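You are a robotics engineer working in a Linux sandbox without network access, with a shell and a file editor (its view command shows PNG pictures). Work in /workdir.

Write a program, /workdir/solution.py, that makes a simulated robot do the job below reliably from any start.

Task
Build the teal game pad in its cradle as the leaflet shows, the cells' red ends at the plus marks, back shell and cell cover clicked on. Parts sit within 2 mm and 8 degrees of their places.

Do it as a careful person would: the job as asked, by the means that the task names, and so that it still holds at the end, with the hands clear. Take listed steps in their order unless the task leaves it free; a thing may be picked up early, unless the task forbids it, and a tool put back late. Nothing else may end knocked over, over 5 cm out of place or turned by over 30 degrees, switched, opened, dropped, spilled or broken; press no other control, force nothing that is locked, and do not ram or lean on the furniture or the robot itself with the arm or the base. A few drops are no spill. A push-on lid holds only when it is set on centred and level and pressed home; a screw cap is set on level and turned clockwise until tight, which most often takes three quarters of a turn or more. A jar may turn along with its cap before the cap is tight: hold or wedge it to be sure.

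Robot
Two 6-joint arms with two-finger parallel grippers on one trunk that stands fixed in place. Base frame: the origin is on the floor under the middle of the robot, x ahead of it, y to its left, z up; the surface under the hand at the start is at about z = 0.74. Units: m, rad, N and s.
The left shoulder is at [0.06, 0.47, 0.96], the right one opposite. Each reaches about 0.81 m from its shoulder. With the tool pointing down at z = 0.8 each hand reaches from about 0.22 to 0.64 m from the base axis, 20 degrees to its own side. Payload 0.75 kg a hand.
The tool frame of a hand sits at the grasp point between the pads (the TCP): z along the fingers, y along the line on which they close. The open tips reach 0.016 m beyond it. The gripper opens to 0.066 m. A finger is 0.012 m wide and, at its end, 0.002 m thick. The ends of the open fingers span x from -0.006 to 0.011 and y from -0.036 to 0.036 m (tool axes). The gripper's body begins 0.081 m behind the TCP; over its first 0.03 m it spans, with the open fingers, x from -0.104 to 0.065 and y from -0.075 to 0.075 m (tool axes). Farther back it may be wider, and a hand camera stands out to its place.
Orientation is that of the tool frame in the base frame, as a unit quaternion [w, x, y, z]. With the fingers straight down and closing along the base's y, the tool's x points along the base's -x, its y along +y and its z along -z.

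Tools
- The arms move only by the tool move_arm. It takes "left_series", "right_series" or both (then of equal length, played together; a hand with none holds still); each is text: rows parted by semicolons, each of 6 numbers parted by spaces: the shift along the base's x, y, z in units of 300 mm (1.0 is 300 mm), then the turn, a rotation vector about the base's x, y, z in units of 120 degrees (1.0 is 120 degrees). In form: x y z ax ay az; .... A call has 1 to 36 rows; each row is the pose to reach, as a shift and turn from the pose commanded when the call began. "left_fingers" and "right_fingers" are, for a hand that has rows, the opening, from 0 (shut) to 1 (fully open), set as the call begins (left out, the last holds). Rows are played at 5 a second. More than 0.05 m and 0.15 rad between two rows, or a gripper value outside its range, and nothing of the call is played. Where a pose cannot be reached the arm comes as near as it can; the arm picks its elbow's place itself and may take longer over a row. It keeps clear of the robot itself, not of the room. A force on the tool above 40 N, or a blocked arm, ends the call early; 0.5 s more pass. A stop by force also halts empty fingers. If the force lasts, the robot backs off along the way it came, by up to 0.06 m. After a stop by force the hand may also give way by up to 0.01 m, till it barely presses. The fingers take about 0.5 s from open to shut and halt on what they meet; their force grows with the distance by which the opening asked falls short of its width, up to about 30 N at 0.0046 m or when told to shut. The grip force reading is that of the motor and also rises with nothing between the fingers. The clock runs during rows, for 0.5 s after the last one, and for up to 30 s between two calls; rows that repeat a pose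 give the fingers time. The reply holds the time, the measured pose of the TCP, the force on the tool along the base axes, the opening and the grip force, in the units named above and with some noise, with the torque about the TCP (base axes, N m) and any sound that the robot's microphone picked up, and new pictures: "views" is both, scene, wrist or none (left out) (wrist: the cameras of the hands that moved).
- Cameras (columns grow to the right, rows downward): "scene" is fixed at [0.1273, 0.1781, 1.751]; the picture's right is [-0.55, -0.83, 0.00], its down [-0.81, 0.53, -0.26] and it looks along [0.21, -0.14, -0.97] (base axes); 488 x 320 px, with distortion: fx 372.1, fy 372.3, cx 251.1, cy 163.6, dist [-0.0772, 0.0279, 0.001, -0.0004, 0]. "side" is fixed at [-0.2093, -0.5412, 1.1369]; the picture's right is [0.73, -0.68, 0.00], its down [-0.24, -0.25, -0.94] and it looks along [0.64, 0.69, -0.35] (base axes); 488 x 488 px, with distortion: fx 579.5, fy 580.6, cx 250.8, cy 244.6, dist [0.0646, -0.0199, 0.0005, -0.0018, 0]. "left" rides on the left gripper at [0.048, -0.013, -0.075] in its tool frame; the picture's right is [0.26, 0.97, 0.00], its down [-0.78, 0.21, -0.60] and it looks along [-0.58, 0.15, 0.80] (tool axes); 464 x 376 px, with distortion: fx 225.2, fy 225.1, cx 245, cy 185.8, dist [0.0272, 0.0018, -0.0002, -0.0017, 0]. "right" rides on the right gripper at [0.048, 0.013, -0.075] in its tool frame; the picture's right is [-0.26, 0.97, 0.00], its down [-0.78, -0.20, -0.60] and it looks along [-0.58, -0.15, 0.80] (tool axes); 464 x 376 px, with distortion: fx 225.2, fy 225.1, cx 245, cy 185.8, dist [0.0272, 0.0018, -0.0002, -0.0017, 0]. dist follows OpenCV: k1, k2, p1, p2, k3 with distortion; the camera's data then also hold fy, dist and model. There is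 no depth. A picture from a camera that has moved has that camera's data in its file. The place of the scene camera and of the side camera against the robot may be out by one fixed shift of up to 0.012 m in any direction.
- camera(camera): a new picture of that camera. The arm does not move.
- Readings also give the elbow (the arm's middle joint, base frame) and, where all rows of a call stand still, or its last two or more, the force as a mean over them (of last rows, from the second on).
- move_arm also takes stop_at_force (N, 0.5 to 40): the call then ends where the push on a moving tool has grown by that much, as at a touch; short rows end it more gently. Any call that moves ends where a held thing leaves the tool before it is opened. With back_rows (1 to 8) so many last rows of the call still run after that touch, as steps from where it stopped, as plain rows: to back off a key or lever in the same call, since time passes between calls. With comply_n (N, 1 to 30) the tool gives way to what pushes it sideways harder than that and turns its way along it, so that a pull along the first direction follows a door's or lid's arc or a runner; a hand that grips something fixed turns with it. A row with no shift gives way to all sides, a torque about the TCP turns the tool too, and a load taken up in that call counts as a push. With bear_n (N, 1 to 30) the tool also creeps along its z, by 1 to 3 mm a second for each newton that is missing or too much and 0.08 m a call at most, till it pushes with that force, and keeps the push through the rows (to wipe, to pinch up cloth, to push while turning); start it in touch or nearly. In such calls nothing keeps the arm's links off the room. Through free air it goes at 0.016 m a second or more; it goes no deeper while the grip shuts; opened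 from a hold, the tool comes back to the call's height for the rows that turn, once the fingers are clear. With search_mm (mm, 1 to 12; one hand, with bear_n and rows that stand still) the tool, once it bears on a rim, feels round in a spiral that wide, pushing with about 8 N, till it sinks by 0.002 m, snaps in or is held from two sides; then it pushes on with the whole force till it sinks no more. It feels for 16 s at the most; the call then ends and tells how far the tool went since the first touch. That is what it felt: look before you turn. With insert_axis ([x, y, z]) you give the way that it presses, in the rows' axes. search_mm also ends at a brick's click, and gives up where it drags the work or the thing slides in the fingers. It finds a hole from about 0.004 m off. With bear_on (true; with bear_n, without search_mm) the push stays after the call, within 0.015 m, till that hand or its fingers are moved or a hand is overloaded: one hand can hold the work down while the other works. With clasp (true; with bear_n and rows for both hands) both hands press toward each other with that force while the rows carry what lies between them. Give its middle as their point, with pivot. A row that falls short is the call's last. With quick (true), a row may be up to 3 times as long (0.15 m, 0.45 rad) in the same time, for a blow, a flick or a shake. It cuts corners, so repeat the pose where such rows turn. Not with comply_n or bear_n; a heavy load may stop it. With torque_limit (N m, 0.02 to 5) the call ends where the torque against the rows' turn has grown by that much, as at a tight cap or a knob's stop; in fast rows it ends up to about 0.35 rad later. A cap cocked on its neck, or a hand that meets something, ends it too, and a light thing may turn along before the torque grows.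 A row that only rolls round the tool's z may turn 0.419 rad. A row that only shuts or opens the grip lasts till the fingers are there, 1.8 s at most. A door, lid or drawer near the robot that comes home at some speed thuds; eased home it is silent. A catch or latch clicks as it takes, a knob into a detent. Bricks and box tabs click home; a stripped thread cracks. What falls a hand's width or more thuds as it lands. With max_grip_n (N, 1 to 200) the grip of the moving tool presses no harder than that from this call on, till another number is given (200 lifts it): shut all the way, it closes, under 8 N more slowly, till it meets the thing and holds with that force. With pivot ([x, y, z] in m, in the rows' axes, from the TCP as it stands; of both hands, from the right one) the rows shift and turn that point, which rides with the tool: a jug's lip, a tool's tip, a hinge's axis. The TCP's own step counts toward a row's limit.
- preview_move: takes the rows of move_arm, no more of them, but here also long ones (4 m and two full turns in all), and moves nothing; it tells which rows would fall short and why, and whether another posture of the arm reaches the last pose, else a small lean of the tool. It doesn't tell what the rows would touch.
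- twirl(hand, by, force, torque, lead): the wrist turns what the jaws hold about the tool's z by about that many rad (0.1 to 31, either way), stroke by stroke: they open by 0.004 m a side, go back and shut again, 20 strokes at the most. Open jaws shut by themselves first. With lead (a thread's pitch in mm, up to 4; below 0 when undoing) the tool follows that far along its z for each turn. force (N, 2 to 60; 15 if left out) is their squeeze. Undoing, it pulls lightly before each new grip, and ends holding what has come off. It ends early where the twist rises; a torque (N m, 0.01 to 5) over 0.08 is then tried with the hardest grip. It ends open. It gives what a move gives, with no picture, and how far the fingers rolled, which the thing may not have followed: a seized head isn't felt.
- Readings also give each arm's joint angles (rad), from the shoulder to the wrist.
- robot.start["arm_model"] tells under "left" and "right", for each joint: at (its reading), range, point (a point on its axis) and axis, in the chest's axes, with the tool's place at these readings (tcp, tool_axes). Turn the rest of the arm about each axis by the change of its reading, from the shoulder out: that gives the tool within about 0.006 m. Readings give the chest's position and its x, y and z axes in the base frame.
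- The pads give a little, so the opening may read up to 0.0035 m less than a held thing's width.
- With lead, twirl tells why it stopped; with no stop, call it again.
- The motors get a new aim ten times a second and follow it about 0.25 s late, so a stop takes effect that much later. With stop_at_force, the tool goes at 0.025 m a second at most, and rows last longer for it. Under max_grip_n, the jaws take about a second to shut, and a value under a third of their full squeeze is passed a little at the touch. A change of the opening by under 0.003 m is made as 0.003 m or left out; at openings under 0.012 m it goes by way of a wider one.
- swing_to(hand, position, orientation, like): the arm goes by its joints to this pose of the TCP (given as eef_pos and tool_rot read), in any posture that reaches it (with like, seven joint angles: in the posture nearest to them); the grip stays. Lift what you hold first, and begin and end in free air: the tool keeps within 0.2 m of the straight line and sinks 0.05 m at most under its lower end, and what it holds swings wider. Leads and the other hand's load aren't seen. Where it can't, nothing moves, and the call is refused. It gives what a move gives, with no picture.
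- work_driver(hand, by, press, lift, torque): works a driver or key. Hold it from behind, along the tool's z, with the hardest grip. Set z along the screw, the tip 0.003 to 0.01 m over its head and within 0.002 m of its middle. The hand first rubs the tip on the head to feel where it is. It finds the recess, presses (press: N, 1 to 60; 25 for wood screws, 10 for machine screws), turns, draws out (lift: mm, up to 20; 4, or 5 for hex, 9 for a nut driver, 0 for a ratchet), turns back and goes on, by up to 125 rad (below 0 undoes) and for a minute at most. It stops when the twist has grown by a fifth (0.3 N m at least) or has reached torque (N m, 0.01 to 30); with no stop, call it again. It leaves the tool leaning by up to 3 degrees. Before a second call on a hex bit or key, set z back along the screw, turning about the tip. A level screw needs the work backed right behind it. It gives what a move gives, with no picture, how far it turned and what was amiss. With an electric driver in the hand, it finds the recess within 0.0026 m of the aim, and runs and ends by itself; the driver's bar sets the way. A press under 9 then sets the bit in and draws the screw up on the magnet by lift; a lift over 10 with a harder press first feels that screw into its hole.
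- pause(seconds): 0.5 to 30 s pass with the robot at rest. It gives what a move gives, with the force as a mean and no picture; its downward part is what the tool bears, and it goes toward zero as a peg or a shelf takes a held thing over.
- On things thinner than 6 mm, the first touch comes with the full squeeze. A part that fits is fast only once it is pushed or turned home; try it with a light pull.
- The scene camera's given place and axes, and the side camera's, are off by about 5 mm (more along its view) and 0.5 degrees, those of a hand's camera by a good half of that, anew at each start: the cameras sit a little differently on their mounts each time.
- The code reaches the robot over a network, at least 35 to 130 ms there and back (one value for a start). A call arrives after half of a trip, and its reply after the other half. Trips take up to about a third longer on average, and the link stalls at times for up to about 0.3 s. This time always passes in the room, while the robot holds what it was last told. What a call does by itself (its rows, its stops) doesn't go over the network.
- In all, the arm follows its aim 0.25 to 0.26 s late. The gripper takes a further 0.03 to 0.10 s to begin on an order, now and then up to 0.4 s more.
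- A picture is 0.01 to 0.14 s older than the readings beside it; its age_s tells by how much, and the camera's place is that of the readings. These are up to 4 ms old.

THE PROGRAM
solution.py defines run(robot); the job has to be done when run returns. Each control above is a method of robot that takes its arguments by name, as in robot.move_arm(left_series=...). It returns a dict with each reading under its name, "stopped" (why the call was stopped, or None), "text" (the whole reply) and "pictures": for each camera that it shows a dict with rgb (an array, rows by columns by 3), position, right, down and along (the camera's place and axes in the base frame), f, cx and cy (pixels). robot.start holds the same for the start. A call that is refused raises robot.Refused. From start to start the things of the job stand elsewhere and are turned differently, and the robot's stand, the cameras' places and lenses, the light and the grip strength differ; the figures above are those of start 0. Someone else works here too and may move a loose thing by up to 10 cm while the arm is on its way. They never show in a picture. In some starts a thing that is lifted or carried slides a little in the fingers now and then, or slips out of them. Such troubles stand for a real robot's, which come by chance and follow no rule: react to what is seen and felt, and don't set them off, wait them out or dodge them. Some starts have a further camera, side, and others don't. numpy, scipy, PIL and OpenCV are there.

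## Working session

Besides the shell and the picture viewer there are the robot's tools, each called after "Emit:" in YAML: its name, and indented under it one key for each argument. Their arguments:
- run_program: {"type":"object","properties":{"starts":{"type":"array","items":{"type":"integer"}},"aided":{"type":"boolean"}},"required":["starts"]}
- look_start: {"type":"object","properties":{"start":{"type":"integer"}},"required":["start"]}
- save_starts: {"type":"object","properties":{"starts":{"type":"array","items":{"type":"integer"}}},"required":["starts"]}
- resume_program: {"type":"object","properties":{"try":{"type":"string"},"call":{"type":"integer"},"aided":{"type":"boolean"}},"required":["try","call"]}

Start 0 reads:
clock: 0.0
left_eef_pos: [0.4187, 0.243, 0.9848]
left_tool_rot: [-0.004, 0.001, 1.0, 0.003]
left_force: [-0.2, -0.3, -0.1]
left_ft_torque: [-0.03, 0.0, -0.01]
left_finger_gap: 0.066
left_grasp_force: 0.1
left_joint angles: [0.565, 0.248, 0.0, 1.497, 0.0, 1.408, 0.562]
left_elbow: [0.171, 0.4, 1.236]
right_eef_pos: [0.2817, -0.0696, 1.0748]
right_tool_rot: [-0.003, 0.0, 1.0, -0.005]
right_force: [0.5, 0.0, 0.0]
right_ft_torque: [0.01, -0.05, -0.01]
right_finger_gap: 0.066
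right_grasp_force: 0.1
right_joint angles: [1.065, 0.377, 0.0, 1.0, 0.0, 1.777, 1.065]
right_elbow: [0.14, -0.3251, 1.2171]
chest position: [-0.0, 0.0, 0.96]
chest axes: [[1.0, 0.0, 0.0], [0.0, 1.0, 0.0], [0.0, 0.0, 1.0]]
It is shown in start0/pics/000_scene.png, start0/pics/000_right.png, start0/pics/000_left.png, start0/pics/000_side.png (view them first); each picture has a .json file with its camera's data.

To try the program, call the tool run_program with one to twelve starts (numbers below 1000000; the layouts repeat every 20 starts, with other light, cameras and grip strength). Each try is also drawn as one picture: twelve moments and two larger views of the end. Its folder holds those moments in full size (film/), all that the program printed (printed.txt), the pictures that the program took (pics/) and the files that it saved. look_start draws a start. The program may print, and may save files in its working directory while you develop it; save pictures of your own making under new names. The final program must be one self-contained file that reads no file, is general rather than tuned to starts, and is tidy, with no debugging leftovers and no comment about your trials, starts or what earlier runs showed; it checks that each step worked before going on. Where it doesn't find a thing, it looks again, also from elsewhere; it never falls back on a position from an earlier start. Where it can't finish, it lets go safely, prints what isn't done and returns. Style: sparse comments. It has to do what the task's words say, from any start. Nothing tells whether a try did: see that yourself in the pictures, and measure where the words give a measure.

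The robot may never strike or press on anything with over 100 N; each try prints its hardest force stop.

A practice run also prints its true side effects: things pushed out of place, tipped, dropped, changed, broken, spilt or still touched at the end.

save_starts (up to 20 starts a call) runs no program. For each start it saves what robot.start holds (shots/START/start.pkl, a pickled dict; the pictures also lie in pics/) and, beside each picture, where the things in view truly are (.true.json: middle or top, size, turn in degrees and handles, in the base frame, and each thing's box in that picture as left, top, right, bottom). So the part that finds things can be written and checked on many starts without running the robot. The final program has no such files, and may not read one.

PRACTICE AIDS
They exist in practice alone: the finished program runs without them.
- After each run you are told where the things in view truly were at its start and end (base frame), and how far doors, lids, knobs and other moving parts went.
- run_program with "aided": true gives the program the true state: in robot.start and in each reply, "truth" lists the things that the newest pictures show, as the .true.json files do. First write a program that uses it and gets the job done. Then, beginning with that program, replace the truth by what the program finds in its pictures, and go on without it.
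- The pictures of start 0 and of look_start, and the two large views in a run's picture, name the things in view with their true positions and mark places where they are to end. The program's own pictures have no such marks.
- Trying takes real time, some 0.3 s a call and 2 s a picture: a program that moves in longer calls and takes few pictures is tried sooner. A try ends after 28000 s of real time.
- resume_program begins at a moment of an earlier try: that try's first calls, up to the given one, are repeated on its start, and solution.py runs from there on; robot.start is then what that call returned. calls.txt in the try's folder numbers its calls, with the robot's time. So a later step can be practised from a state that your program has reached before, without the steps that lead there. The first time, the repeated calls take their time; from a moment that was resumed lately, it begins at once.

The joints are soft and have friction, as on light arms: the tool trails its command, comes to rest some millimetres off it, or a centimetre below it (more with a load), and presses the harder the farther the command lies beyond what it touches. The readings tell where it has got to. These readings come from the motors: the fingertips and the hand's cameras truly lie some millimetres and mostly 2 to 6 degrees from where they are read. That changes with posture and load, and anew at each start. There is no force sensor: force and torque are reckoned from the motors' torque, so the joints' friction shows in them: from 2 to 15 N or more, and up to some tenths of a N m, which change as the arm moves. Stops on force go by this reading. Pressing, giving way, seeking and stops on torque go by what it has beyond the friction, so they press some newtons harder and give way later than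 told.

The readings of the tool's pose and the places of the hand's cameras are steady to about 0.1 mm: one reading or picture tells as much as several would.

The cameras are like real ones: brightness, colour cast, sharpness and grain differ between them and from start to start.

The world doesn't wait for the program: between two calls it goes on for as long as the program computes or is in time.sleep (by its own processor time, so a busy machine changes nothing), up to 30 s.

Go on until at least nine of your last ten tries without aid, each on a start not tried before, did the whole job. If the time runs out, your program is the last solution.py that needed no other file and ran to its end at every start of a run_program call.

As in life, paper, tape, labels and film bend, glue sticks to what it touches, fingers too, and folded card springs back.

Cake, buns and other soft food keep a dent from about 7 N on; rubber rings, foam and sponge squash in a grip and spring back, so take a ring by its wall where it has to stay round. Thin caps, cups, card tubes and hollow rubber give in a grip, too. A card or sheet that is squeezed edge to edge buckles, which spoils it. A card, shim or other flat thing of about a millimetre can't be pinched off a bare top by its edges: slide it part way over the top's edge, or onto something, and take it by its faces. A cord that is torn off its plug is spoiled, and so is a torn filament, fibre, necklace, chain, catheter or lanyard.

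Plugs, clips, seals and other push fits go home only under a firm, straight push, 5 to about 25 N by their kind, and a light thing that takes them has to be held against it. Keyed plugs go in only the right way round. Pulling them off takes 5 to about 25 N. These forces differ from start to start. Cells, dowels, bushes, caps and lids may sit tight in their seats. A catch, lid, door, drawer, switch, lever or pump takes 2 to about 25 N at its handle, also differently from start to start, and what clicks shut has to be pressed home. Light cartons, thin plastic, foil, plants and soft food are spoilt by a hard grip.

```bash
cd /workdir; ls -laR . | head -50; for f in start0/pics/*.json; do echo $f; cat $f; echo; done; nproc; free -g; python3 -V; pip list 2>/dev/null
```

```text
.:
total 16
drwxr-xr-x  4 agent agent 4096 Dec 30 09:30 .
drwxr-xr-x 22 root  root  4096 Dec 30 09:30 ..
drwxr-xr-x  2 agent agent 4096 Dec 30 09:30 pics
drwxr-xr-x  3 agent agent 4096 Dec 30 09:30 start0

./pics:
total 8
drwxr-xr-x 2 agent agent 4096 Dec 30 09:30 .
drwxr-xr-x 4 agent agent 4096 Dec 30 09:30 ..

./start0:
total 12
drwxr-xr-x 3 agent agent 4096 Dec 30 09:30 .
drwxr-xr-x 4 agent agent 4096 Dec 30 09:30 ..
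drwxr-xr-x 2 agent agent 4096 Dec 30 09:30 pics

./start0/pics:
total 1108
drwxr-xr-x 2 agent agent   4096 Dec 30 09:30 .
drwxr-xr-x 3 agent agent   4096 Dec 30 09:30 ..
-rw-r--r-- 1 agent agent    276 Jan  1  1970 000_left.json
-rw-r--r-- 1 agent agent 253483 Jan  1  1970 000_left.png
-rw-r--r-- 1 agent agent    280 Jan  1  1970 000_right.json
-rw-r--r-- 1 agent agent 258031 Jan  1  1970 000_right.png
-rw-r--r-- 1 agent agent    276 Jan  1  1970 000_scene.json
-rw-r--r-- 1 agent agent 246025 Jan  1  1970 000_scene.png
-rw-r--r-- 1 agent agent    279 Jan  1  1970 000_side.json
-rw-r--r-- 1 agent agent 344520 Jan  1  1970 000_side.png
start0/pics/000_left.json
{"position": [0.3715, 0.229, 1.0599], "right": [-0.2544, 0.9671, 0.0082], "down": [0.7816, 0.2006, 0.5905], "along": [0.5695, 0.1566, -0.8069], "f": 225.2, "cx": 245.0, "cy": 185.8, "fy": 225.1, "dist": [0.0272, 0.0018, -0.0002, -0.0017, 0], "model": "radial", "age_s": 0.033}
start0/pics/000_right.json
{"position": [0.2331, -0.0565, 1.1492], "right": [0.2558, 0.9666, -0.0126], "down": [0.7795, -0.1986, 0.5942], "along": [0.5718, -0.1618, -0.8043], "f": 225.2, "cx": 245.0, "cy": 185.8, "fy": 225.1, "dist": [0.0272, 0.0018, -0.0002, -0.0017, 0], "model": "radial", "age_s": 0.032}
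start0/pics/000_scene.json
{"position": [0.1273, 0.1781, 1.751], "right": [-0.5523, -0.8337, 0.0], "down": [-0.8058, 0.5338, -0.2566], "along": [0.2139, -0.1417, -0.9665], "f": 372.1, "cx": 251.1, "cy": 163.6, "fy": 372.3, "dist": [-0.0772, 0.0279, 0.001, -0.0004, 0], "model": "radial", "age_s": 0.028}
start0/pics/000_side.json
{"position": [-0.2093, -0.5412, 1.1369], "right": [0.7316, -0.6818, 0.0], "down": [-0.2354, -0.2526, -0.9385], "along": [0.6398, 0.6866, -0.3452], "f": 579.5, "cx": 250.8, "cy": 244.6, "fy": 580.6, "dist": [0.0646, -0.0199, 0.0005, -0.0018, 0], "model": "radial", "age_s": 0.045}
2
               total        used        free      shared  buff/cache   available
Mem:               3           0           3           0           0           3
Swap:              0           0           0
Python 3.13.15
```

View /workdir/start0/pics/000_scene.png

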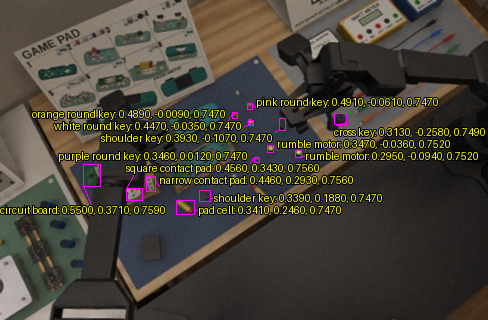

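View /workdir/start0/pics/000_right.png

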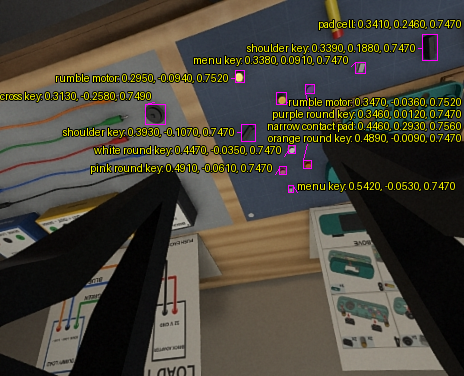

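View /workdir/start0/pics/000_left.png

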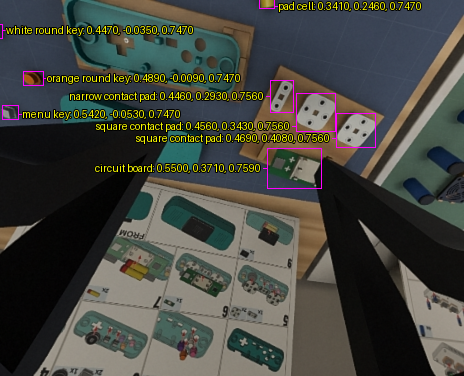

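View /workdir/start0/pics/000_side.png

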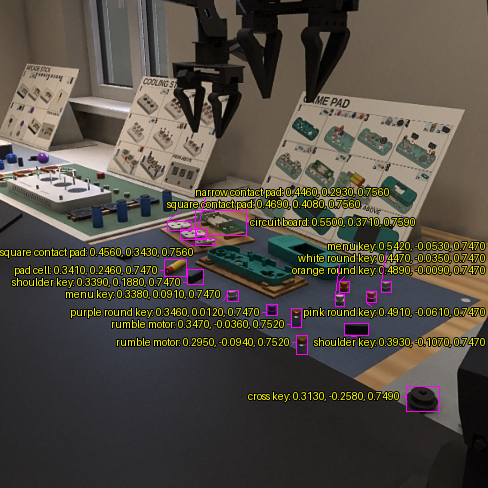

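Emit:
save_starts:
  starts: [0,1,2,3,4,5,6,7,8,9,10,11,12,13,14,15,16,17,18,19]

```text
shots/0: start.pkl, pics/000_scene.true.json, pics/000_right.true.json, pics/000_left.true.json, pics/000_side.true.json
shots/1: start.pkl, pics/000_scene.true.json, pics/000_right.true.json, pics/000_left.true.json, pics/000_side.true.json
shots/2: start.pkl, pics/000_scene.true.json, pics/000_right.true.json, pics/000_left.true.json, pics/000_side.true.json
shots/3: start.pkl, pics/000_scene.true.json, pics/000_right.true.json, pics/000_left.true.json, pics/000_side.true.json
shots/4: start.pkl, pics/000_scene.true.json, pics/000_right.true.json, pics/000_left.true.json, pics/000_side.true.json
shots/5: start.pkl, pics/000_scene.true.json, pics/000_right.true.json, pics/000_left.true.json, pics/000_side.true.json
shots/6: start.pkl, pics/000_scene.true.json, pics/000_right.true.json, pics/000_left.true.json, pics/000_side.true.json
shots/7: start.pkl, pics/000_scene.true.json, pics/000_right.true.json, pics/000_left.true.json, pics/000_side.true.json
shots/8: start.pkl, pics/000_scene.true.json, pics/000_right.true.json, pics/000_left.true.json, pics/000_side.true.json
shots/9: start.pkl, pics/000_scene.true.json, pics/000_right.true.json, pics/000_left.true.json, pics/000_side.true.json
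shots/10: start.pkl, pics/000_scene.true.json, pics/000_right.true.json, pics/000_left.true.json, pics/000_side.true.json
shots/11: start.pkl, pics/000_scene.true.json, pics/000_right.true.json, pics/000_left.true.json, pics/000_side.true.json
shots/12: start.pkl, pics/000_scene.true.json, pics/000_right.true.json, pics/000_left.true.json, pics/000_side.true.json
shots/13: start.pkl, pics/000_scene.true.json, pics/000_right.true.json, pics/000_left.true.json, pics/000_side.true.json
shots/14: start.pkl, pics/000_scene.true.json, pics/000_right.true.json, pics/000_left.true.json, pics/000_side.true.json
shots/15: start.pkl, pics/000_scene.true.json, pics/000_right.true.json, pics/000_left.true.json, pics/000_side.true.json
shots/16: start.pkl, pics/000_scene.true.json, pics/000_right.true.json, pics/000_left.true.json, pics/000_side.true.json
shots/17: start.pkl, pics/000_scene.true.json, pics/000_right.true.json, pics/000_left.true.json, pics/000_side.true.json
shots/18: start.pkl, pics/000_scene.true.json, pics/000_right.true.json, pics/000_left.true.json, pics/000_side.true.json
shots/19: start.pkl, pics/000_scene.true.json, pics/000_right.true.json, pics/000_left.true.json, pics/000_side.true.json
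```

```bash
cd /workdir; ls -R shots/0; for f in shots/0/pics/*.true.json; do echo $f; cat $f; echo; done; python3 -c "
import pickle
d=pickle.load(open('shots/0/start.pkl','rb'))
for k,v in d.items():
    if k!='pictures': print(k,':',v)
for k,v in d['pictures'].items(): print(k,{a:(b if a!='rgb' else b.shape) for a,b in v.items()})
"; python3 -c "
import cv2,scipy,numpy,PIL; print(cv2.__version__,scipy.__version__,numpy.__version__,PIL.__version__)"; python3 -c "import matplotlib"; python3 -c "import torch"; python3 -c "import sklearn"; which gcc g++ cc
```

```text
shots/0:
pics
start.pkl

shots/0/pics:
000_left.json
000_left.png
000_left.true.json
000_right.json
000_right.png
000_right.true.json
000_scene.json
000_scene.png
000_scene.true.json
000_side.json
000_side.png
000_side.true.json
shots/0/pics/000_left.true.json
{"time_s": 0.0, "things": [{"name": "orange round key", "centre": [0.489, -0.009, 0.747], "size": [0.015, 0.015, 0.015], "yaw": 137.0, "tilt": 0, "foot_top_z": [0.74, 0.755], "box": [23, 71, 43, 85]}, {"name": "purple round key", "centre": [0.346, 0.012, 0.747], "size": [0.015, 0.015, 0.015], "yaw": 150.0, "tilt": 0, "foot_top_z": [0.74, 0.755]}, {"name": "white round key", "centre": [0.447, -0.035, 0.747], "size": [0.015, 0.015, 0.015], "yaw": -100.0, "tilt": 0, "foot_top_z": [0.74, 0.755], "box": [-5, 24, 2, 38]}, {"name": "pink round key", "centre": [0.491, -0.061, 0.747], "size": [0.015, 0.015, 0.015], "yaw": -125.0, "tilt": 0, "foot_top_z": [0.74, 0.755]}, {"name": "cross key", "centre": [0.313, -0.258, 0.749], "size": [0.034, 0.034, 0.019], "yaw": 76.0, "tilt": 0, "foot_top_z": [0.74, 0.759]}, {"name": "menu key", "centre": [0.338, 0.091, 0.747], "size": [0.014, 0.01, 0.014], "yaw": -18.0, "tilt": 0, "foot_top_z": [0.74, 0.754]}, {"name": "menu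 key", "centre": [0.542, -0.053, 0.747], "size": [0.014, 0.01, 0.014], "yaw": -11.0, "tilt": 0, "foot_top_z": [0.74, 0.754], "box": [2, 105, 18, 119]}, {"name": "shoulder key", "centre": [0.393, -0.107, 0.747], "size": [0.032, 0.013, 0.015], "yaw": 131.0, "tilt": 0, "foot_top_z": [0.74, 0.755]}, {"name": "rumble motor", "centre": [0.295, -0.094, 0.752], "size": [0.014, 0.014, 0.024], "yaw": -158.0, "tilt": 0, "foot_top_z": [0.74, 0.764]}, {"name": "shoulder key", "centre": [0.339, 0.188, 0.747], "size": [0.032, 0.013, 0.015], "yaw": -168.0, "tilt": 0, "foot_top_z": [0.74, 0.755]}, {"name": "rumble motor", "centre": [0.347, -0.036, 0.752], "size": [0.014, 0.014, 0.024], "yaw": -134.0, "tilt": 0, "foot_top_z": [0.74, 0.764]}, {"name": "square contact pad", "centre": [0.469, 0.408, 0.756], "size": [0.042, 0.042, 0.004], "yaw": -102.0, "tilt": 0, "foot_top_z": [0.754, 0.758], "box": [336, 113, 375, 147]}, {"name": "square contact pad", "centre": [0.456, 0.343, 0.756], "size": [0.042, 0.042, 0.004], "yaw": -102.0, "tilt": 0, "foot_top_z": [0.754, 0.758], "box": [296, 93, 335, 131]}, {"name": "narrow contact pad", "centre": [0.446, 0.293, 0.756], "size": [0.038, 0.015, 0.004], "yaw": -12.0, "tilt": 0, "foot_top_z": [0.754, 0.758], "box": [270, 80, 293, 112]}, {"name": "circuit board", "centre": [0.55, 0.371, 0.759], "size": [0.126, 0.048, 0.013], "yaw": -96.0, "tilt": 6, "foot_top_z": [0.746, 0.772], "box": [267, 148, 321, 188]}, {"name": "pad cell", "centre": [0.341, 0.246, 0.747], "size": [0.05, 0.014, 0.014], "yaw": -160.0, "tilt": 0, "foot_top_z": [0.74, 0.754], "box": [259, -13, 274, 8]}]}
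shots/0/pics/000_right.true.json
{"time_s": 0.0, "things": [{"name": "orange round key", "centre": [0.489, -0.009, 0.747], "size": [0.015, 0.015, 0.015], "yaw": 137.0, "tilt": 0, "foot_top_z": [0.74, 0.755], "box": [303, 160, 311, 168]}, {"name": "purple round key", "centre": [0.346, 0.012, 0.747], "size": [0.015, 0.015, 0.015], "yaw": 150.0, "tilt": 0, "foot_top_z": [0.74, 0.755], "box": [305, 84, 314, 93]}, {"name": "white round key", "centre": [0.447, -0.035, 0.747], "size": [0.015, 0.015, 0.015], "yaw": -100.0, "tilt": 0, "foot_top_z": [0.74, 0.755], "box": [288, 145, 295, 153]}, {"name": "pink round key", "centre": [0.491, -0.061, 0.747], "size": [0.015, 0.015, 0.015], "yaw": -125.0, "tilt": 0, "foot_top_z": [0.74, 0.755], "box": [279, 166, 286, 174]}, {"name": "cross key", "centre": [0.313, -0.258, 0.749], "size": [0.034, 0.034, 0.019], "yaw": 76.0, "tilt": 0, "foot_top_z": [0.74, 0.759], "box": [145, 104, 165, 124]}, {"name": "menu key", "centre": [0.338, 0.091, 0.747], "size": [0.014, 0.01, 0.014], "yaw": -18.0, "tilt": 0, "foot_top_z": [0.74, 0.754], "box": [355, 62, 365, 73]}, {"name": "menu key", "centre": [0.542, -0.053, 0.747], "size": [0.014, 0.01, 0.014], "yaw": -11.0, "tilt": 0, "foot_top_z": [0.74, 0.754], "box": [288, 185, 293, 192]}, {"name": "shoulder key", "centre": [0.393, -0.107, 0.747], "size": [0.032, 0.013, 0.015], "yaw": 131.0, "tilt": 0, "foot_top_z": [0.74, 0.755], "box": [241, 124, 255, 141]}, {"name": "rumble motor", "centre": [0.295, -0.094, 0.752], "size": [0.014, 0.014, 0.024], "yaw": -158.0, "tilt": 0, "foot_top_z": [0.74, 0.764], "box": [235, 70, 244, 82]}, {"name": "shoulder key", "centre": [0.339, 0.188, 0.747], "size": [0.032, 0.013, 0.015], "yaw": -168.0, "tilt": 0, "foot_top_z": [0.74, 0.755], "box": [422, 34, 437, 60]}, {"name":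 "rumble motor", "centre": [0.347, -0.036, 0.752], "size": [0.014, 0.014, 0.024], "yaw": -134.0, "tilt": 0, "foot_top_z": [0.74, 0.764], "box": [276, 92, 286, 104]}, {"name": "square contact pad", "centre": [0.469, 0.408, 0.756], "size": [0.042, 0.042, 0.004], "yaw": -102.0, "tilt": 0, "foot_top_z": [0.754, 0.758]}, {"name": "square contact pad", "centre": [0.456, 0.343, 0.756], "size": [0.042, 0.042, 0.004], "yaw": -102.0, "tilt": 0, "foot_top_z": [0.754, 0.758]}, {"name": "narrow contact pad", "centre": [0.446, 0.293, 0.756], "size": [0.038, 0.015, 0.004], "yaw": -12.0, "tilt": 0, "foot_top_z": [0.754, 0.758], "box": [485, 101, 489, 111]}, {"name": "circuit board", "centre": [0.55, 0.371, 0.759], "size": [0.126, 0.048, 0.013], "yaw": -96.0, "tilt": 6, "foot_top_z": [0.746, 0.772]}, {"name": "pad cell", "centre": [0.341, 0.246, 0.747], "size": [0.05, 0.014, 0.014], "yaw": -160.0, "tilt": 0, "foot_top_z": [0.74, 0.754], "box": [467, 11, 488, 53]}]}
shots/0/pics/000_scene.true.json
{"time_s": 0.0, "things": [{"name": "orange round key", "centre": [0.489, -0.009, 0.747], "size": [0.015, 0.015, 0.015], "yaw": 137.0, "tilt": 0, "foot_top_z": [0.74, 0.755], "box": [232, 112, 237, 118]}, {"name": "purple round key", "centre": [0.346, 0.012, 0.747], "size": [0.015, 0.015, 0.015], "yaw": 150.0, "tilt": 0, "foot_top_z": [0.74, 0.755], "box": [254, 157, 259, 162]}, {"name": "white round key", "centre": [0.447, -0.035, 0.747], "size": [0.015, 0.015, 0.015], "yaw": -100.0, "tilt": 0, "foot_top_z": [0.74, 0.755], "box": [248, 120, 253, 125]}, {"name": "pink round key", "centre": [0.491, -0.061, 0.747], "size": [0.015, 0.015, 0.015], "yaw": -125.0, "tilt": 0, "foot_top_z": [0.74, 0.755], "box": [247, 103, 252, 109]}, {"name": "cross key", "centre": [0.313, -0.258, 0.749], "size": [0.034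, 0.034, 0.019], "yaw": 76.0, "tilt": 0, "foot_top_z": [0.74, 0.759], "box": [334, 113, 346, 124]}, {"name": "menu key", "centre": [0.338, 0.091, 0.747], "size": [0.014, 0.01, 0.014], "yaw": -18.0, "tilt": 0, "foot_top_z": [0.74, 0.754]}, {"name": "menu key", "centre": [0.542, -0.053, 0.747], "size": [0.014, 0.01, 0.014], "yaw": -11.0, "tilt": 0, "foot_top_z": [0.74, 0.754]}, {"name": "shoulder key", "centre": [0.393, -0.107, 0.747], "size": [0.032, 0.013, 0.015], "yaw": 131.0, "tilt": 0, "foot_top_z": [0.74, 0.755], "box": [279, 118, 285, 130]}, {"name": "rumble motor", "centre": [0.295, -0.094, 0.752], "size": [0.014, 0.014, 0.024], "yaw": -158.0, "tilt": 0, "foot_top_z": [0.74, 0.764], "box": [295, 150, 301, 157]}, {"name": "shoulder key", "centre": [0.339, 0.188, 0.747], "size": [0.032, 0.013, 0.015], "yaw": -168.0, "tilt": 0, "foot_top_z": [0.74, 0.755], "box": [199, 190, 210, 201]}, {"name": "rumble motor", "centre": [0.347, -0.036, 0.752], "size": [0.014, 0.014, 0.024], "yaw": -134.0, "tilt": 0, "foot_top_z": [0.74, 0.764], "box": [267, 145, 273, 152]}, {"name": "square contact pad", "centre": [0.469, 0.408, 0.756], "size": [0.042, 0.042, 0.004], "yaw": -102.0, "tilt": 0, "foot_top_z": [0.754, 0.758]}, {"name": "square contact pad", "centre": [0.456, 0.343, 0.756], "size": [0.042, 0.042, 0.004], "yaw": -102.0, "tilt": 0, "foot_top_z": [0.754, 0.758], "box": [126, 188, 142, 200]}, {"name": "narrow contact pad", "centre": [0.446, 0.293, 0.756], "size": [0.038, 0.015, 0.004], "yaw": -12.0, "tilt": 0, "foot_top_z": [0.754, 0.758], "box": [146, 176, 155, 191]}, {"name": "circuit board", "centre": [0.55, 0.371, 0.759], "size": [0.126, 0.048, 0.013], "yaw": -96.0, "tilt": 6, "foot_top_z": [0.746, 0.772], "box": [83, 164, 100, 186]}, {"name": "pad cell", "centre": [0.341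, 0.246, 0.747], "size": [0.05, 0.014, 0.014], "yaw": -160.0, "tilt": 0, "foot_top_z": [0.74, 0.754], "box": [176, 200, 194, 214]}]}
shots/0/pics/000_side.true.json
{"time_s": 0.0, "things": [{"name": "orange round key", "centre": [0.489, -0.009, 0.747], "size": [0.015, 0.015, 0.015], "yaw": 137.0, "tilt": 0, "foot_top_z": [0.74, 0.755], "box": [339, 281, 349, 292]}, {"name": "purple round key", "centre": [0.346, 0.012, 0.747], "size": [0.015, 0.015, 0.015], "yaw": 150.0, "tilt": 0, "foot_top_z": [0.74, 0.755], "box": [266, 304, 277, 315]}, {"name": "white round key", "centre": [0.447, -0.035, 0.747], "size": [0.015, 0.015, 0.015], "yaw": -100.0, "tilt": 0, "foot_top_z": [0.74, 0.755], "box": [335, 294, 344, 306]}, {"name": "pink round key", "centre": [0.491, -0.061, 0.747], "size": [0.015, 0.015, 0.015], "yaw": -125.0, "tilt": 0, "foot_top_z": [0.74, 0.755], "box": [366, 291, 376, 302]}, {"name": "cross key", "centre": [0.313, -0.258, 0.749], "size": [0.034, 0.034, 0.019], "yaw": 76.0, "tilt": 0, "foot_top_z": [0.74, 0.759], "box": [406, 386, 439, 411]}, {"name": "menu key", "centre": [0.338, 0.091, 0.747], "size": [0.014, 0.01, 0.014], "yaw": -18.0, "tilt": 0, "foot_top_z": [0.74, 0.754], "box": [227, 290, 238, 301]}, {"name": "menu key", "centre": [0.542, -0.053, 0.747], "size": [0.014, 0.01, 0.014], "yaw": -11.0, "tilt": 0, "foot_top_z": [0.74, 0.754], "box": [381, 281, 391, 292]}, {"name": "shoulder key", "centre": [0.393, -0.107, 0.747], "size": [0.032, 0.013, 0.015], "yaw": 131.0, "tilt": 0, "foot_top_z": [0.74, 0.755], "box": [344, 323, 368, 335]}, {"name": "rumble motor", "centre": [0.295, -0.094, 0.752], "size": [0.014, 0.014, 0.024], "yaw": -158.0, "tilt": 0, "foot_top_z": [0.74, 0.764], "box": [296, 335, 307, 354]}, {"name": "shoulder key", "centre": [0.339,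 0.188, 0.747], "size": [0.032, 0.013, 0.015], "yaw": -168.0, "tilt": 0, "foot_top_z": [0.74, 0.755], "box": [187, 269, 203, 284]}, {"name": "rumble motor", "centre": [0.347, -0.036, 0.752], "size": [0.014, 0.014, 0.024], "yaw": -134.0, "tilt": 0, "foot_top_z": [0.74, 0.764], "box": [291, 308, 301, 327]}, {"name": "square contact pad", "centre": [0.469, 0.408, 0.756], "size": [0.042, 0.042, 0.004], "yaw": -102.0, "tilt": 0, "foot_top_z": [0.754, 0.758], "box": [167, 221, 191, 230]}, {"name": "square contact pad", "centre": [0.456, 0.343, 0.756], "size": [0.042, 0.042, 0.004], "yaw": -102.0, "tilt": 0, "foot_top_z": [0.754, 0.758], "box": [180, 229, 206, 239]}, {"name": "narrow contact pad", "centre": [0.446, 0.293, 0.756], "size": [0.038, 0.015, 0.004], "yaw": -12.0, "tilt": 0, "foot_top_z": [0.754, 0.758], "box": [195, 238, 215, 245]}, {"name": "circuit board", "centre": [0.55, 0.371, 0.759], "size": [0.126, 0.048, 0.013], "yaw": -96.0, "tilt": 6, "foot_top_z": [0.746, 0.772], "box": [195, 210, 246, 235]}, {"name": "pad cell", "centre": [0.341, 0.246, 0.747], "size": [0.05, 0.014, 0.014], "yaw": -160.0, "tilt": 0, "foot_top_z": [0.74, 0.754], "box": [164, 259, 186, 276]}]}
stopped : None
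text : clock: 0.0
left_eef_pos: [0.4187, 0.243, 0.9848]
left_tool_rot: [-0.004, 0.001, 1.0, 0.003]
left_force: [-0.2, -0.3, -0.1]
left_ft_torque: [-0.03, 0.0, -0.01]
left_finger_gap: 0.066
left_grasp_force: 0.1
left_joint angles: [0.565, 0.248, 0.0, 1.497, 0.0, 1.408, 0.562]
left_elbow: [0.171, 0.4, 1.236]
right_eef_pos: [0.2817, -0.0696, 1.0748]
right_tool_rot: [-0.003, 0.0, 1.0, -0.005]
right_force: [0.5, 0.0, 0.0]
right_ft_torque: [0.01, -0.05, -0.01]
right_finger_gap: 0.066
right_grasp_force: 0.1
right_joint angles: [1.065, 0.377, 0.0, 1.0, 0.0, 1.777, 1.065]
right_elbow: [0.14, -0.3251, 1.2171]
chest position: [-0.0, 0.0, 0.96]
chest axes: [[1.0, 0.0, 0.0], [0.0, 1.0, 0.0], [0.0, 0.0, 1.0]]
clock : 0.0
left_eef_pos : [0.4187, 0.243, 0.9848]
left_tool_rot : [-0.004, 0.001, 1.0, 0.003]
left_force : [-0.2, -0.3, -0.1]
left_ft_torque : [-0.03, 0.0, -0.01]
left_finger_gap : 0.066
left_grasp_force : 0.1
left_joint angles : [0.565, 0.248, 0.0, 1.497, 0.0, 1.408, 0.562]
left_elbow : [0.171, 0.4, 1.236]
right_eef_pos : [0.2817, -0.0696, 1.0748]
right_tool_rot : [-0.003, 0.0, 1.0, -0.005]
right_force : [0.5, 0.0, 0.0]
right_ft_torque : [0.01, -0.05, -0.01]
right_finger_gap : 0.066
right_grasp_force : 0.1
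right_joint angles : [1.065, 0.377, 0.0, 1.0, 0.0, 1.777, 1.065]
right_elbow : [0.14, -0.3251, 1.2171]
chest position : [-0.0, 0.0, 0.96]
chest axes : [[1.0, 0.0, 0.0], [0.0, 1.0, 0.0], [0.0, 0.0, 1.0]]
arm_model : {'left': {'at': [0.56461, 0.24749, 0.0, 1.49697, 0.00035, 1.40866, 0.56269], 'range': [[-3.05433, 3.05433], [-1.81514, 1.22173], [0.0, 0.0], [0.03491, 3.10669], [-3.05433, 3.05433], [-1.8326, 2.19911], [-3.05433, 3.05433]], 'point': [[0.06, 0.47, -0.048], [0.06, 0.47, 0.0], [0.06, 0.47, 0.0], [0.1709, 0.3998, 0.2763], [0.3373, 0.2944, 0.2417], [0.4205, 0.2417, 0.2244], [0.4194, 0.2423, 0.1197]], 'axis': [[0.0, 0.0, -1.0], [0.5351, 0.8448, 0.0], [0.0, 0.0, 0.0], [0.5351, 0.8448, 0.0], [-0.8321, 0.527, 0.1729], [0.5351, 0.8448, -0.0003], [0.01, -0.006, 0.9999]], 'slides': [False, False, False, False, False, False, False], 'tcp': [0.4186, 0.2429, 0.0247], 'tool_axes': [[-1.0, 0.0011, 0.0092], [0.0012, 1.0, 0.006], [-0.0092, 0.006, -0.9999]]}, 'right': {'at': [1.06535, 0.37751, 0.0, 1.00077, 0.00052, 1.77657, 1.06395], 'range': [[-3.05433, 3.05433], [-1.81514, 1.22173], [0.0, 0.0], [0.03491, 3.10669], [-3.05433, 3.05433], [-1.8326, 2.19911], [-3.05433, 3.05433]], 'point': [[0.06, -0.47, -0.0481], [0.06, -0.47, 0.0], [0.06, -0.47, 0.0], [0.1403, -0.3248, 0.2569], [0.2354, -0.1531, 0.2952], [0.2829, -0.0672, 0.3144], [0.2822, -0.0684, 0.2096]], 'axis': [[0.0, 0.0, 1.0], [-0.875, 0.4842, 0.0], [0.0, 0.0, 0.0], [-0.875, 0.4842, 0.0], [0.4752, 0.8588, 0.1915], [-0.875, 0.4841, 0.0005], [-0.0068, -0.0112, -0.9999]], 'slides': [False, False, False, False, False, False, False], 'tcp': [0.2816, -0.0694, 0.1146], 'tool_axes': [[-1.0, -0.0007, 0.006], [-0.0008, 0.9999, -0.0112], [-0.006, -0.0112, -0.9999]]}}
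scene {'position': array([0.1273, 0.1781, 1.751 ]), 'right': array([-0.5523, -0.8337,  0.    ]), 'down': array([-0.8058,  0.5338, -0.2566]), 'along': array([ 0.2139, -0.1417, -0.9665]), 'f': 372.1, 'cx': 251.1, 'cy': 163.6, 'fy': 372.3, 'dist': array([-0.0772,  0.0279,  0.001 , -0.0004,  0.    ]), 'model': 'radial', 'age_s': 0.028, 'rgb': (320, 488, 3)}
right {'position': array([ 0.2331, -0.0565,  1.1492]), 'right': array([ 0.2558,  0.9666, -0.0126]), 'down': array([ 0.7795, -0.1986,  0.5942]), 'along': array([ 0.5718, -0.1618, -0.8043]), 'f': 225.2, 'cx': 245.0, 'cy': 185.8, 'fy': 225.1, 'dist': array([ 0.0272,  0.0018, -0.0002, -0.0017,  0.    ]), 'model': 'radial', 'age_s': 0.032, 'rgb': (376, 464, 3)}
left {'position': array([0.3715, 0.229 , 1.0599]), 'right': array([-0.2544,  0.9671,  0.0082]), 'down': array([0.7816, 0.2006, 0.5905]), 'along': array([ 0.5695,  0.1566, -0.8069]), 'f': 225.2, 'cx': 245.0, 'cy': 185.8, 'fy': 225.1, 'dist': array([ 0.0272,  0.0018, -0.0002, -0.0017,  0.    ]), 'model': 'radial', 'age_s': 0.033, 'rgb': (376, 464, 3)}
side {'position': array([-0.2093, -0.5412,  1.1369]), 'right': array([ 0.7316, -0.6818,  0.    ]), 'down': array([-0.2354, -0.2526, -0.9385]), 'along': array([ 0.6398,  0.6866, -0.3452]), 'f': 579.5, 'cx': 250.8, 'cy': 244.6, 'fy': 580.6, 'dist': array([ 0.0646, -0.0199,  0.0005, -0.0018,  0.    ]), 'model': 'radial', 'age_s': 0.045, 'rgb': (488, 488, 3)}
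4.12.0 1.16.1 2.3.5 12.3.0Traceback (most recent call last):
  File "<string>", line 1, in <module>
    import matplotlib
ModuleNotFoundError: No module named 'matplotlib'
Traceback (most recent call last):
  File "<string>", line 1, in <module>
    import torch
ModuleNotFoundError: No module named 'torch'
Traceback (most recent call last):
  File "<string>", line 1, in <module>
    import sklearn
ModuleNotFoundError: No module named 'sklearn'
which: no gcc in (/usr/local/sbin:/usr/local/bin:/usr/sbin:/usr/bin:/sbin:/bin)
which: no g++ in (/usr/local/sbin:/usr/local/bin:/usr/sbin:/usr/bin:/sbin:/bin)
which: no cc in (/usr/local/sbin:/usr/local/bin:/usr/sbin:/usr/bin:/sbin:/bin)
```

```bash
cd /workdir; mkdir -p tmp; cat > up.py <<'E'
import sys,cv2
# usage: up.py in out scale [x0 y0 x1 y1] [rot180]
a=sys.argv
im=cv2.imread(a[1]); s=float(a[3])
if len(a)>7:
    x0,y0,x1,y1=map(int,a[4:8]); im=im[y0:y1,x0:x1]
im=cv2.resize(im,None,fx=s,fy=s,interpolation=cv2.INTER_CUBIC)
if a[-1]=='r': im=im[::-1,::-1]
cv2.imwrite(a[2],im)
E
python3 - <<'E'
import cv2,numpy as np,pickle
for name,rng in (('a',range(0,9)),('b',range(9,18))):
    ims=[]
    for s in rng:
        d=pickle.load(open(f'shots/{s}/start.pkl','rb'))
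        im=d['pictures']['scene']['rgb'][:,:,::-1].copy()
        im=cv2.resize(im,(610,400))
        cv2.putText(im,str(s),(5,25),0,1,(0,255,255),2)
        ims.append(im)
    cv2.imwrite(f'tmp/sc_{name}.png',np.vstack([np.hstack(ims[i:i+3]) for i in (0,3,6)]))
for s in range(20):
    d=pickle.load(open(f'shots/{s}/start.pkl','rb'))
    print(s,{k:(v['rgb'].shape[:2],round(v['f'])) for k,v in d['pictures'].items()},d['pictures']['scene']['position'],d['left_eef_pos'],d['right_eef_pos'],d['chest position'])
E
```

```text
0 {'scene': ((320, 488), 372), 'right': ((376, 464), 225), 'left': ((376, 464), 225), 'side': ((488, 488), 580)} [0.1273 0.1781 1.751 ] [0.4187, 0.243, 0.9848] [0.2817, -0.0696, 1.0748] [-0.0, 0.0, 0.96]
1 {'scene': ((320, 488), 408), 'right': ((376, 464), 225), 'left': ((376, 464), 225), 'side': ((488, 488), 508)} [ 0.203  -0.9185  1.1188] [0.3476, 0.0685, 1.0266] [0.403, -0.3246, 1.019] [-0.0001, 0.0001, 0.9599]
2 {'scene': ((320, 488), 387), 'right': ((376, 464), 225), 'left': ((376, 464), 225), 'side': ((488, 488), 494)} [ 0.1044 -0.7118  1.217 ] [0.2834, 0.0621, 1.0565] [0.3549, -0.2214, 1.0453] [-0.0, 0.0001, 0.9599]
3 {'scene': ((320, 488), 378), 'right': ((376, 464), 225), 'left': ((376, 464), 225), 'side': ((488, 488), 659)} [ 0.0347 -0.7251  1.3572] [0.285, 0.0542, 1.0658] [0.3551, -0.2203, 0.9887] [-0.0001, -0.0, 0.9601]
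4 {'scene': ((320, 488), 350), 'right': ((376, 464), 225), 'left': ((376, 464), 225), 'side': ((488, 488), 401)} [ 0.0766 -0.7127  1.3807] [0.2812, 0.0711, 1.0569] [0.306, -0.179, 1.0709] [0.0, -0.0001, 0.9598]
5 {'scene': ((320, 488), 408), 'right': ((376, 464), 225), 'left': ((376, 464), 225), 'side': ((488, 488), 659)} [ 0.1356 -0.8454  1.1224] [0.2715, 0.1021, 1.067] [0.3595, -0.2137, 0.9904] [-0.0, 0.0, 0.96]
6 {'scene': ((320, 488), 333), 'right': ((376, 464), 225), 'left': ((376, 464), 225), 'side': ((488, 488), 513)} [0.5862 0.5247 1.4566] [0.284, 0.0591, 1.0433] [0.3919, -0.2499, 1.0276] [0.0, -0.0, 0.9599]
7 {'scene': ((320, 488), 353), 'right': ((376, 464), 225), 'left': ((376, 464), 225), 'side': ((488, 488), 482)} [0.4429 0.6157 1.463 ] [0.3304, 0.1287, 1.0585] [0.3712, -0.1913, 0.9869] [0.0001, -0.0, 0.9601]
8 {'scene': ((320, 488), 408), 'right': ((376, 464), 225), 'left': ((376, 464), 225), 'side': ((488, 488), 659)} [ 0.1481 -0.8926  1.0815] [0.2901, 0.0071, 1.0379] [0.3238, -0.3515, 1.033] [0.0, -0.0001, 0.9599]
9 {'scene': ((320, 488), 381), 'right': ((376, 464), 225), 'left': ((376, 464), 225), 'side': ((488, 488), 543)} [0.0817 0.7649 1.3326] [0.4048, 0.2404, 1.0334] [0.2848, -0.0561, 1.0546] [0.0, 0.0001, 0.9601]
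10 {'scene': ((320, 488), 408), 'right': ((376, 464), 225), 'left': ((376, 464), 225), 'side': ((488, 488), 502)} [ 0.3276 -0.0039  1.7366] [0.2825, 0.0674, 1.0513] [0.2628, -0.123, 1.0912] [0.0002, -0.0002, 0.96]
11 {'scene': ((320, 488), 342), 'right': ((376, 464), 225), 'left': ((376, 464), 225), 'side': ((488, 488), 589)} [ 0.312  -0.7156  1.391 ] [0.3449, 0.2377, 1.0708] [0.3497, -0.0564, 1.0131] [-0.0, -0.0, 0.9599]
12 {'scene': ((320, 488), 408), 'right': ((376, 464), 225), 'left': ((376, 464), 225), 'side': ((488, 488), 609)} [ 0.1616 -0.82    1.2109] [0.2658, 0.1164, 1.0695] [0.3124, -0.1672, 1.0698] [0.0001, 0.0, 0.9597]
13 {'scene': ((320, 488), 408), 'right': ((376, 464), 225), 'left': ((376, 464), 225), 'side': ((488, 488), 534)} [ 0.0295 -0.7202  1.1476] [0.2796, 0.0789, 1.0735] [0.3609, -0.2117, 1.0649] [0.0001, 0.0, 0.9601]
14 {'scene': ((320, 488), 376), 'right': ((376, 464), 225), 'left': ((376, 464), 225), 'side': ((488, 488), 659)} [ 0.0777 -0.6928  1.1854] [0.3244, 0.1427, 1.0025] [0.3114, -0.1684, 1.0894] [-0.0002, -0.0003, 0.9599]
15 {'scene': ((320, 488), 408), 'right': ((376, 464), 225), 'left': ((376, 464), 225), 'side': ((488, 488), 546)} [0.0207 0.8019 1.2865] [0.3126, 0.167, 1.0503] [0.26, -0.128, 1.0764] [0.0, -0.0001, 0.9601]
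16 {'scene': ((320, 488), 384), 'right': ((376, 464), 225), 'left': ((376, 464), 225), 'side': ((488, 488), 515)} [ 0.1178 -0.7274  1.1762] [0.2811, 0.071, 1.0586] [0.3859, -0.2758, 1.0318] [0.0001, -0.0001, 0.9599]
17 {'scene': ((320, 488), 391), 'right': ((376, 464), 225), 'left': ((376, 464), 225), 'side': ((488, 488), 659)} [ 0.1107 -0.64    1.371 ] [0.2625, 0.1232, 1.0866] [0.2641, -0.1199, 1.0885] [0.0001, 0.0, 0.9599]
18 {'scene': ((320, 488), 378), 'right': ((376, 464), 225), 'left': ((376, 464), 225), 'side': ((488, 488), 452)} [ 0.1341 -0.7509  1.4301] [0.3394, 0.1002, 1.0198] [0.3697, -0.1955, 1.0114] [0.0, 0.0001, 0.96]
19 {'scene': ((320, 488), 340), 'right': ((376, 464), 225), 'left': ((376, 464), 225), 'side': ((488, 488), 659)} [ 0.7338 -0.7076  1.3899] [0.3491, 0.0538, 0.9595] [0.3306, -0.3147, 0.9904] [-0.0001, -0.0001, 0.96]
```

View /workdir/tmp/sc_a.png

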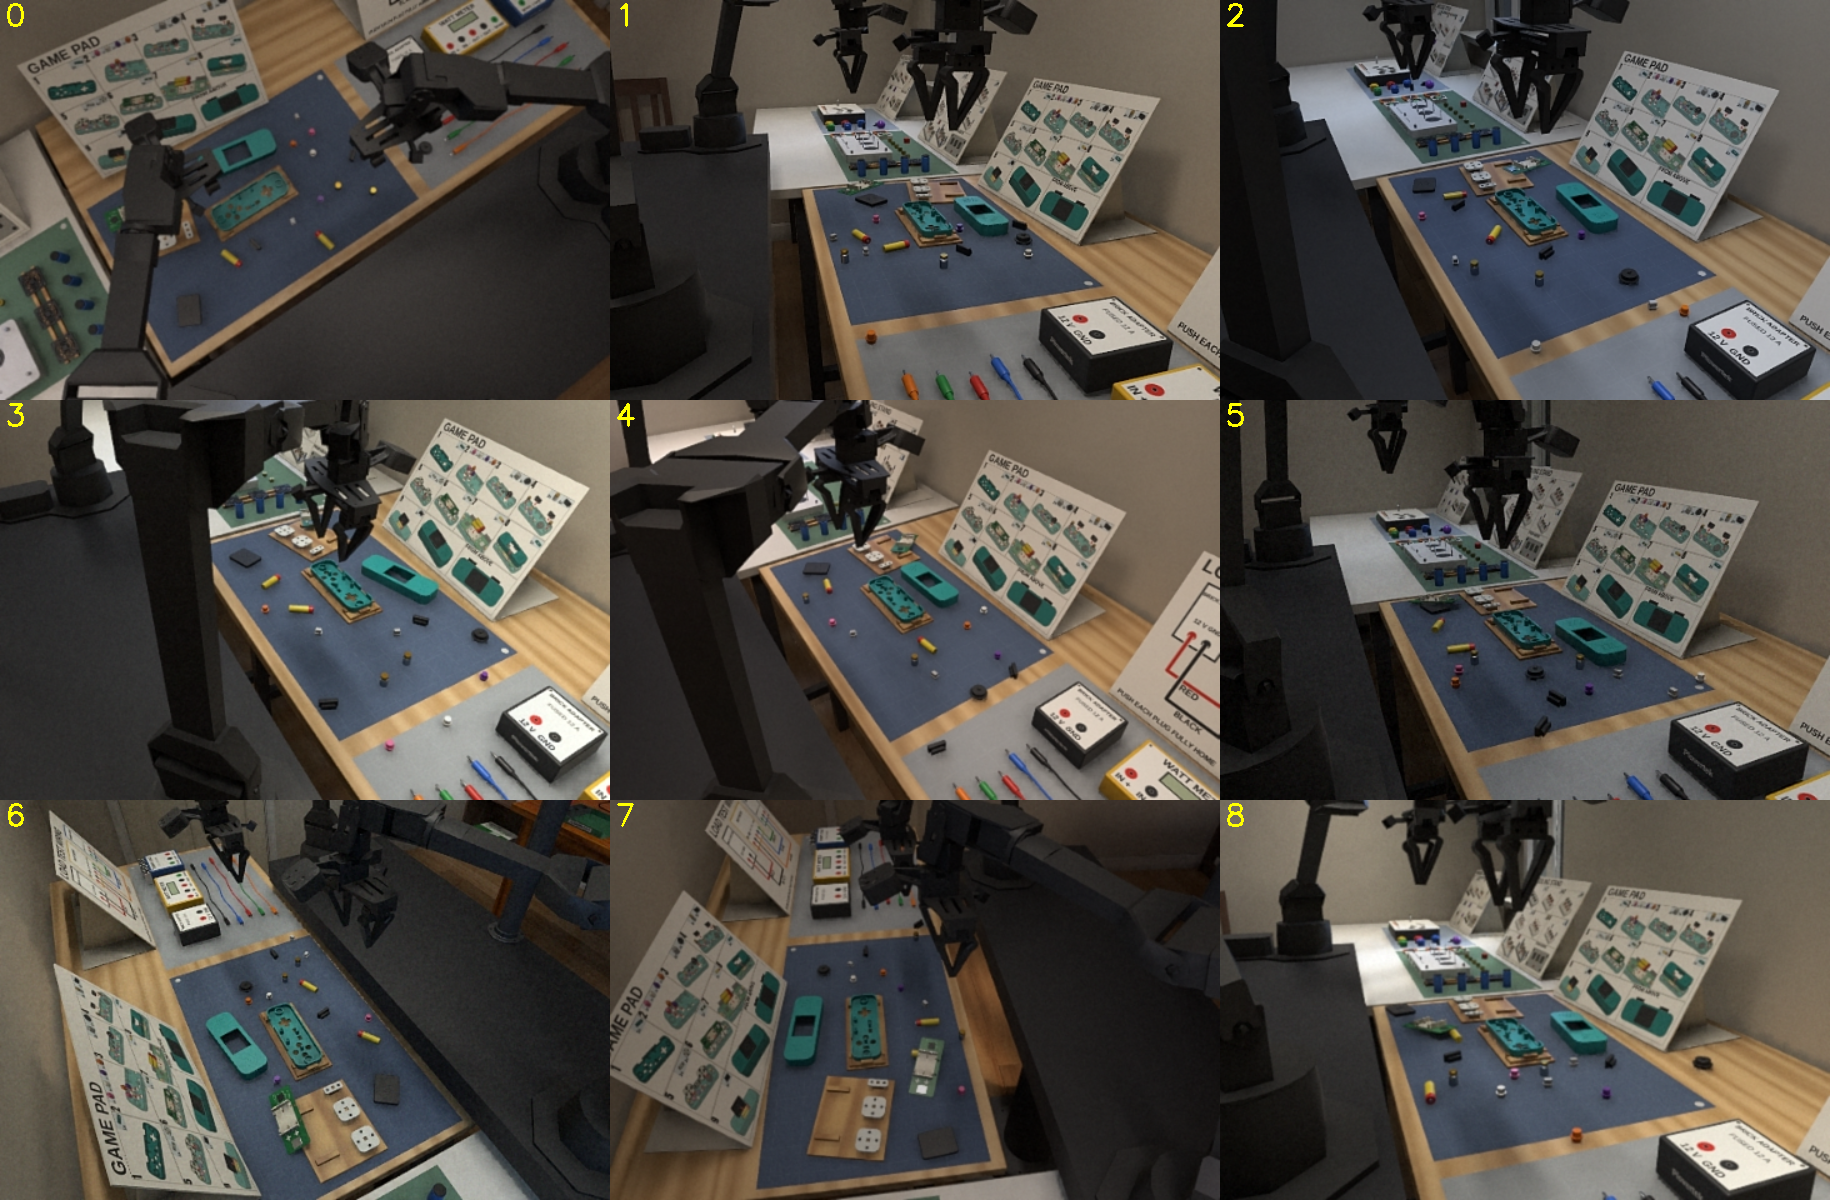

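Emit:
look_start:
  start: 7

```text
clock: 0.0
left_eef_pos: [0.3304, 0.1287, 1.0585]
left_tool_rot: [-0.004, 0.0, 1.0, 0.006]
left_force: [0.8, 0.6, 0.2]
left_ft_torque: [0.04, 0.01, 0.04]
left_finger_gap: 0.066
left_grasp_force: 0.1
left_joint angles: [0.901, 0.278, 0.0, 1.208, 0.0, 1.672, 0.901]
left_elbow: [0.146, 0.361, 1.2319]
right_eef_pos: [0.3712, -0.1913, 0.9869]
right_tool_rot: [-0.005, -0.001, 1.0, -0.004]
right_force: [0.4, 0.0, -0.1]
right_ft_torque: [-0.01, -0.01, -0.03]
right_finger_gap: 0.066
right_grasp_force: 0.1
right_joint angles: [0.73, 0.225, 0.0, 1.522, 0.0, 1.408, 0.728]
right_elbow: [0.153, -0.387, 1.2389]
chest position: [0.0001, -0.0, 0.9601]
chest axes: [[1.0, 0.0, 0.0], [0.0, 1.0, 0.0], [0.0, 0.0, 1.0]]
pictures: runs/002_start7/pics/000_scene.png, runs/002_start7/pics/000_right.png, runs/002_start7/pics/000_left.png, runs/002_start7/pics/000_side.png
```

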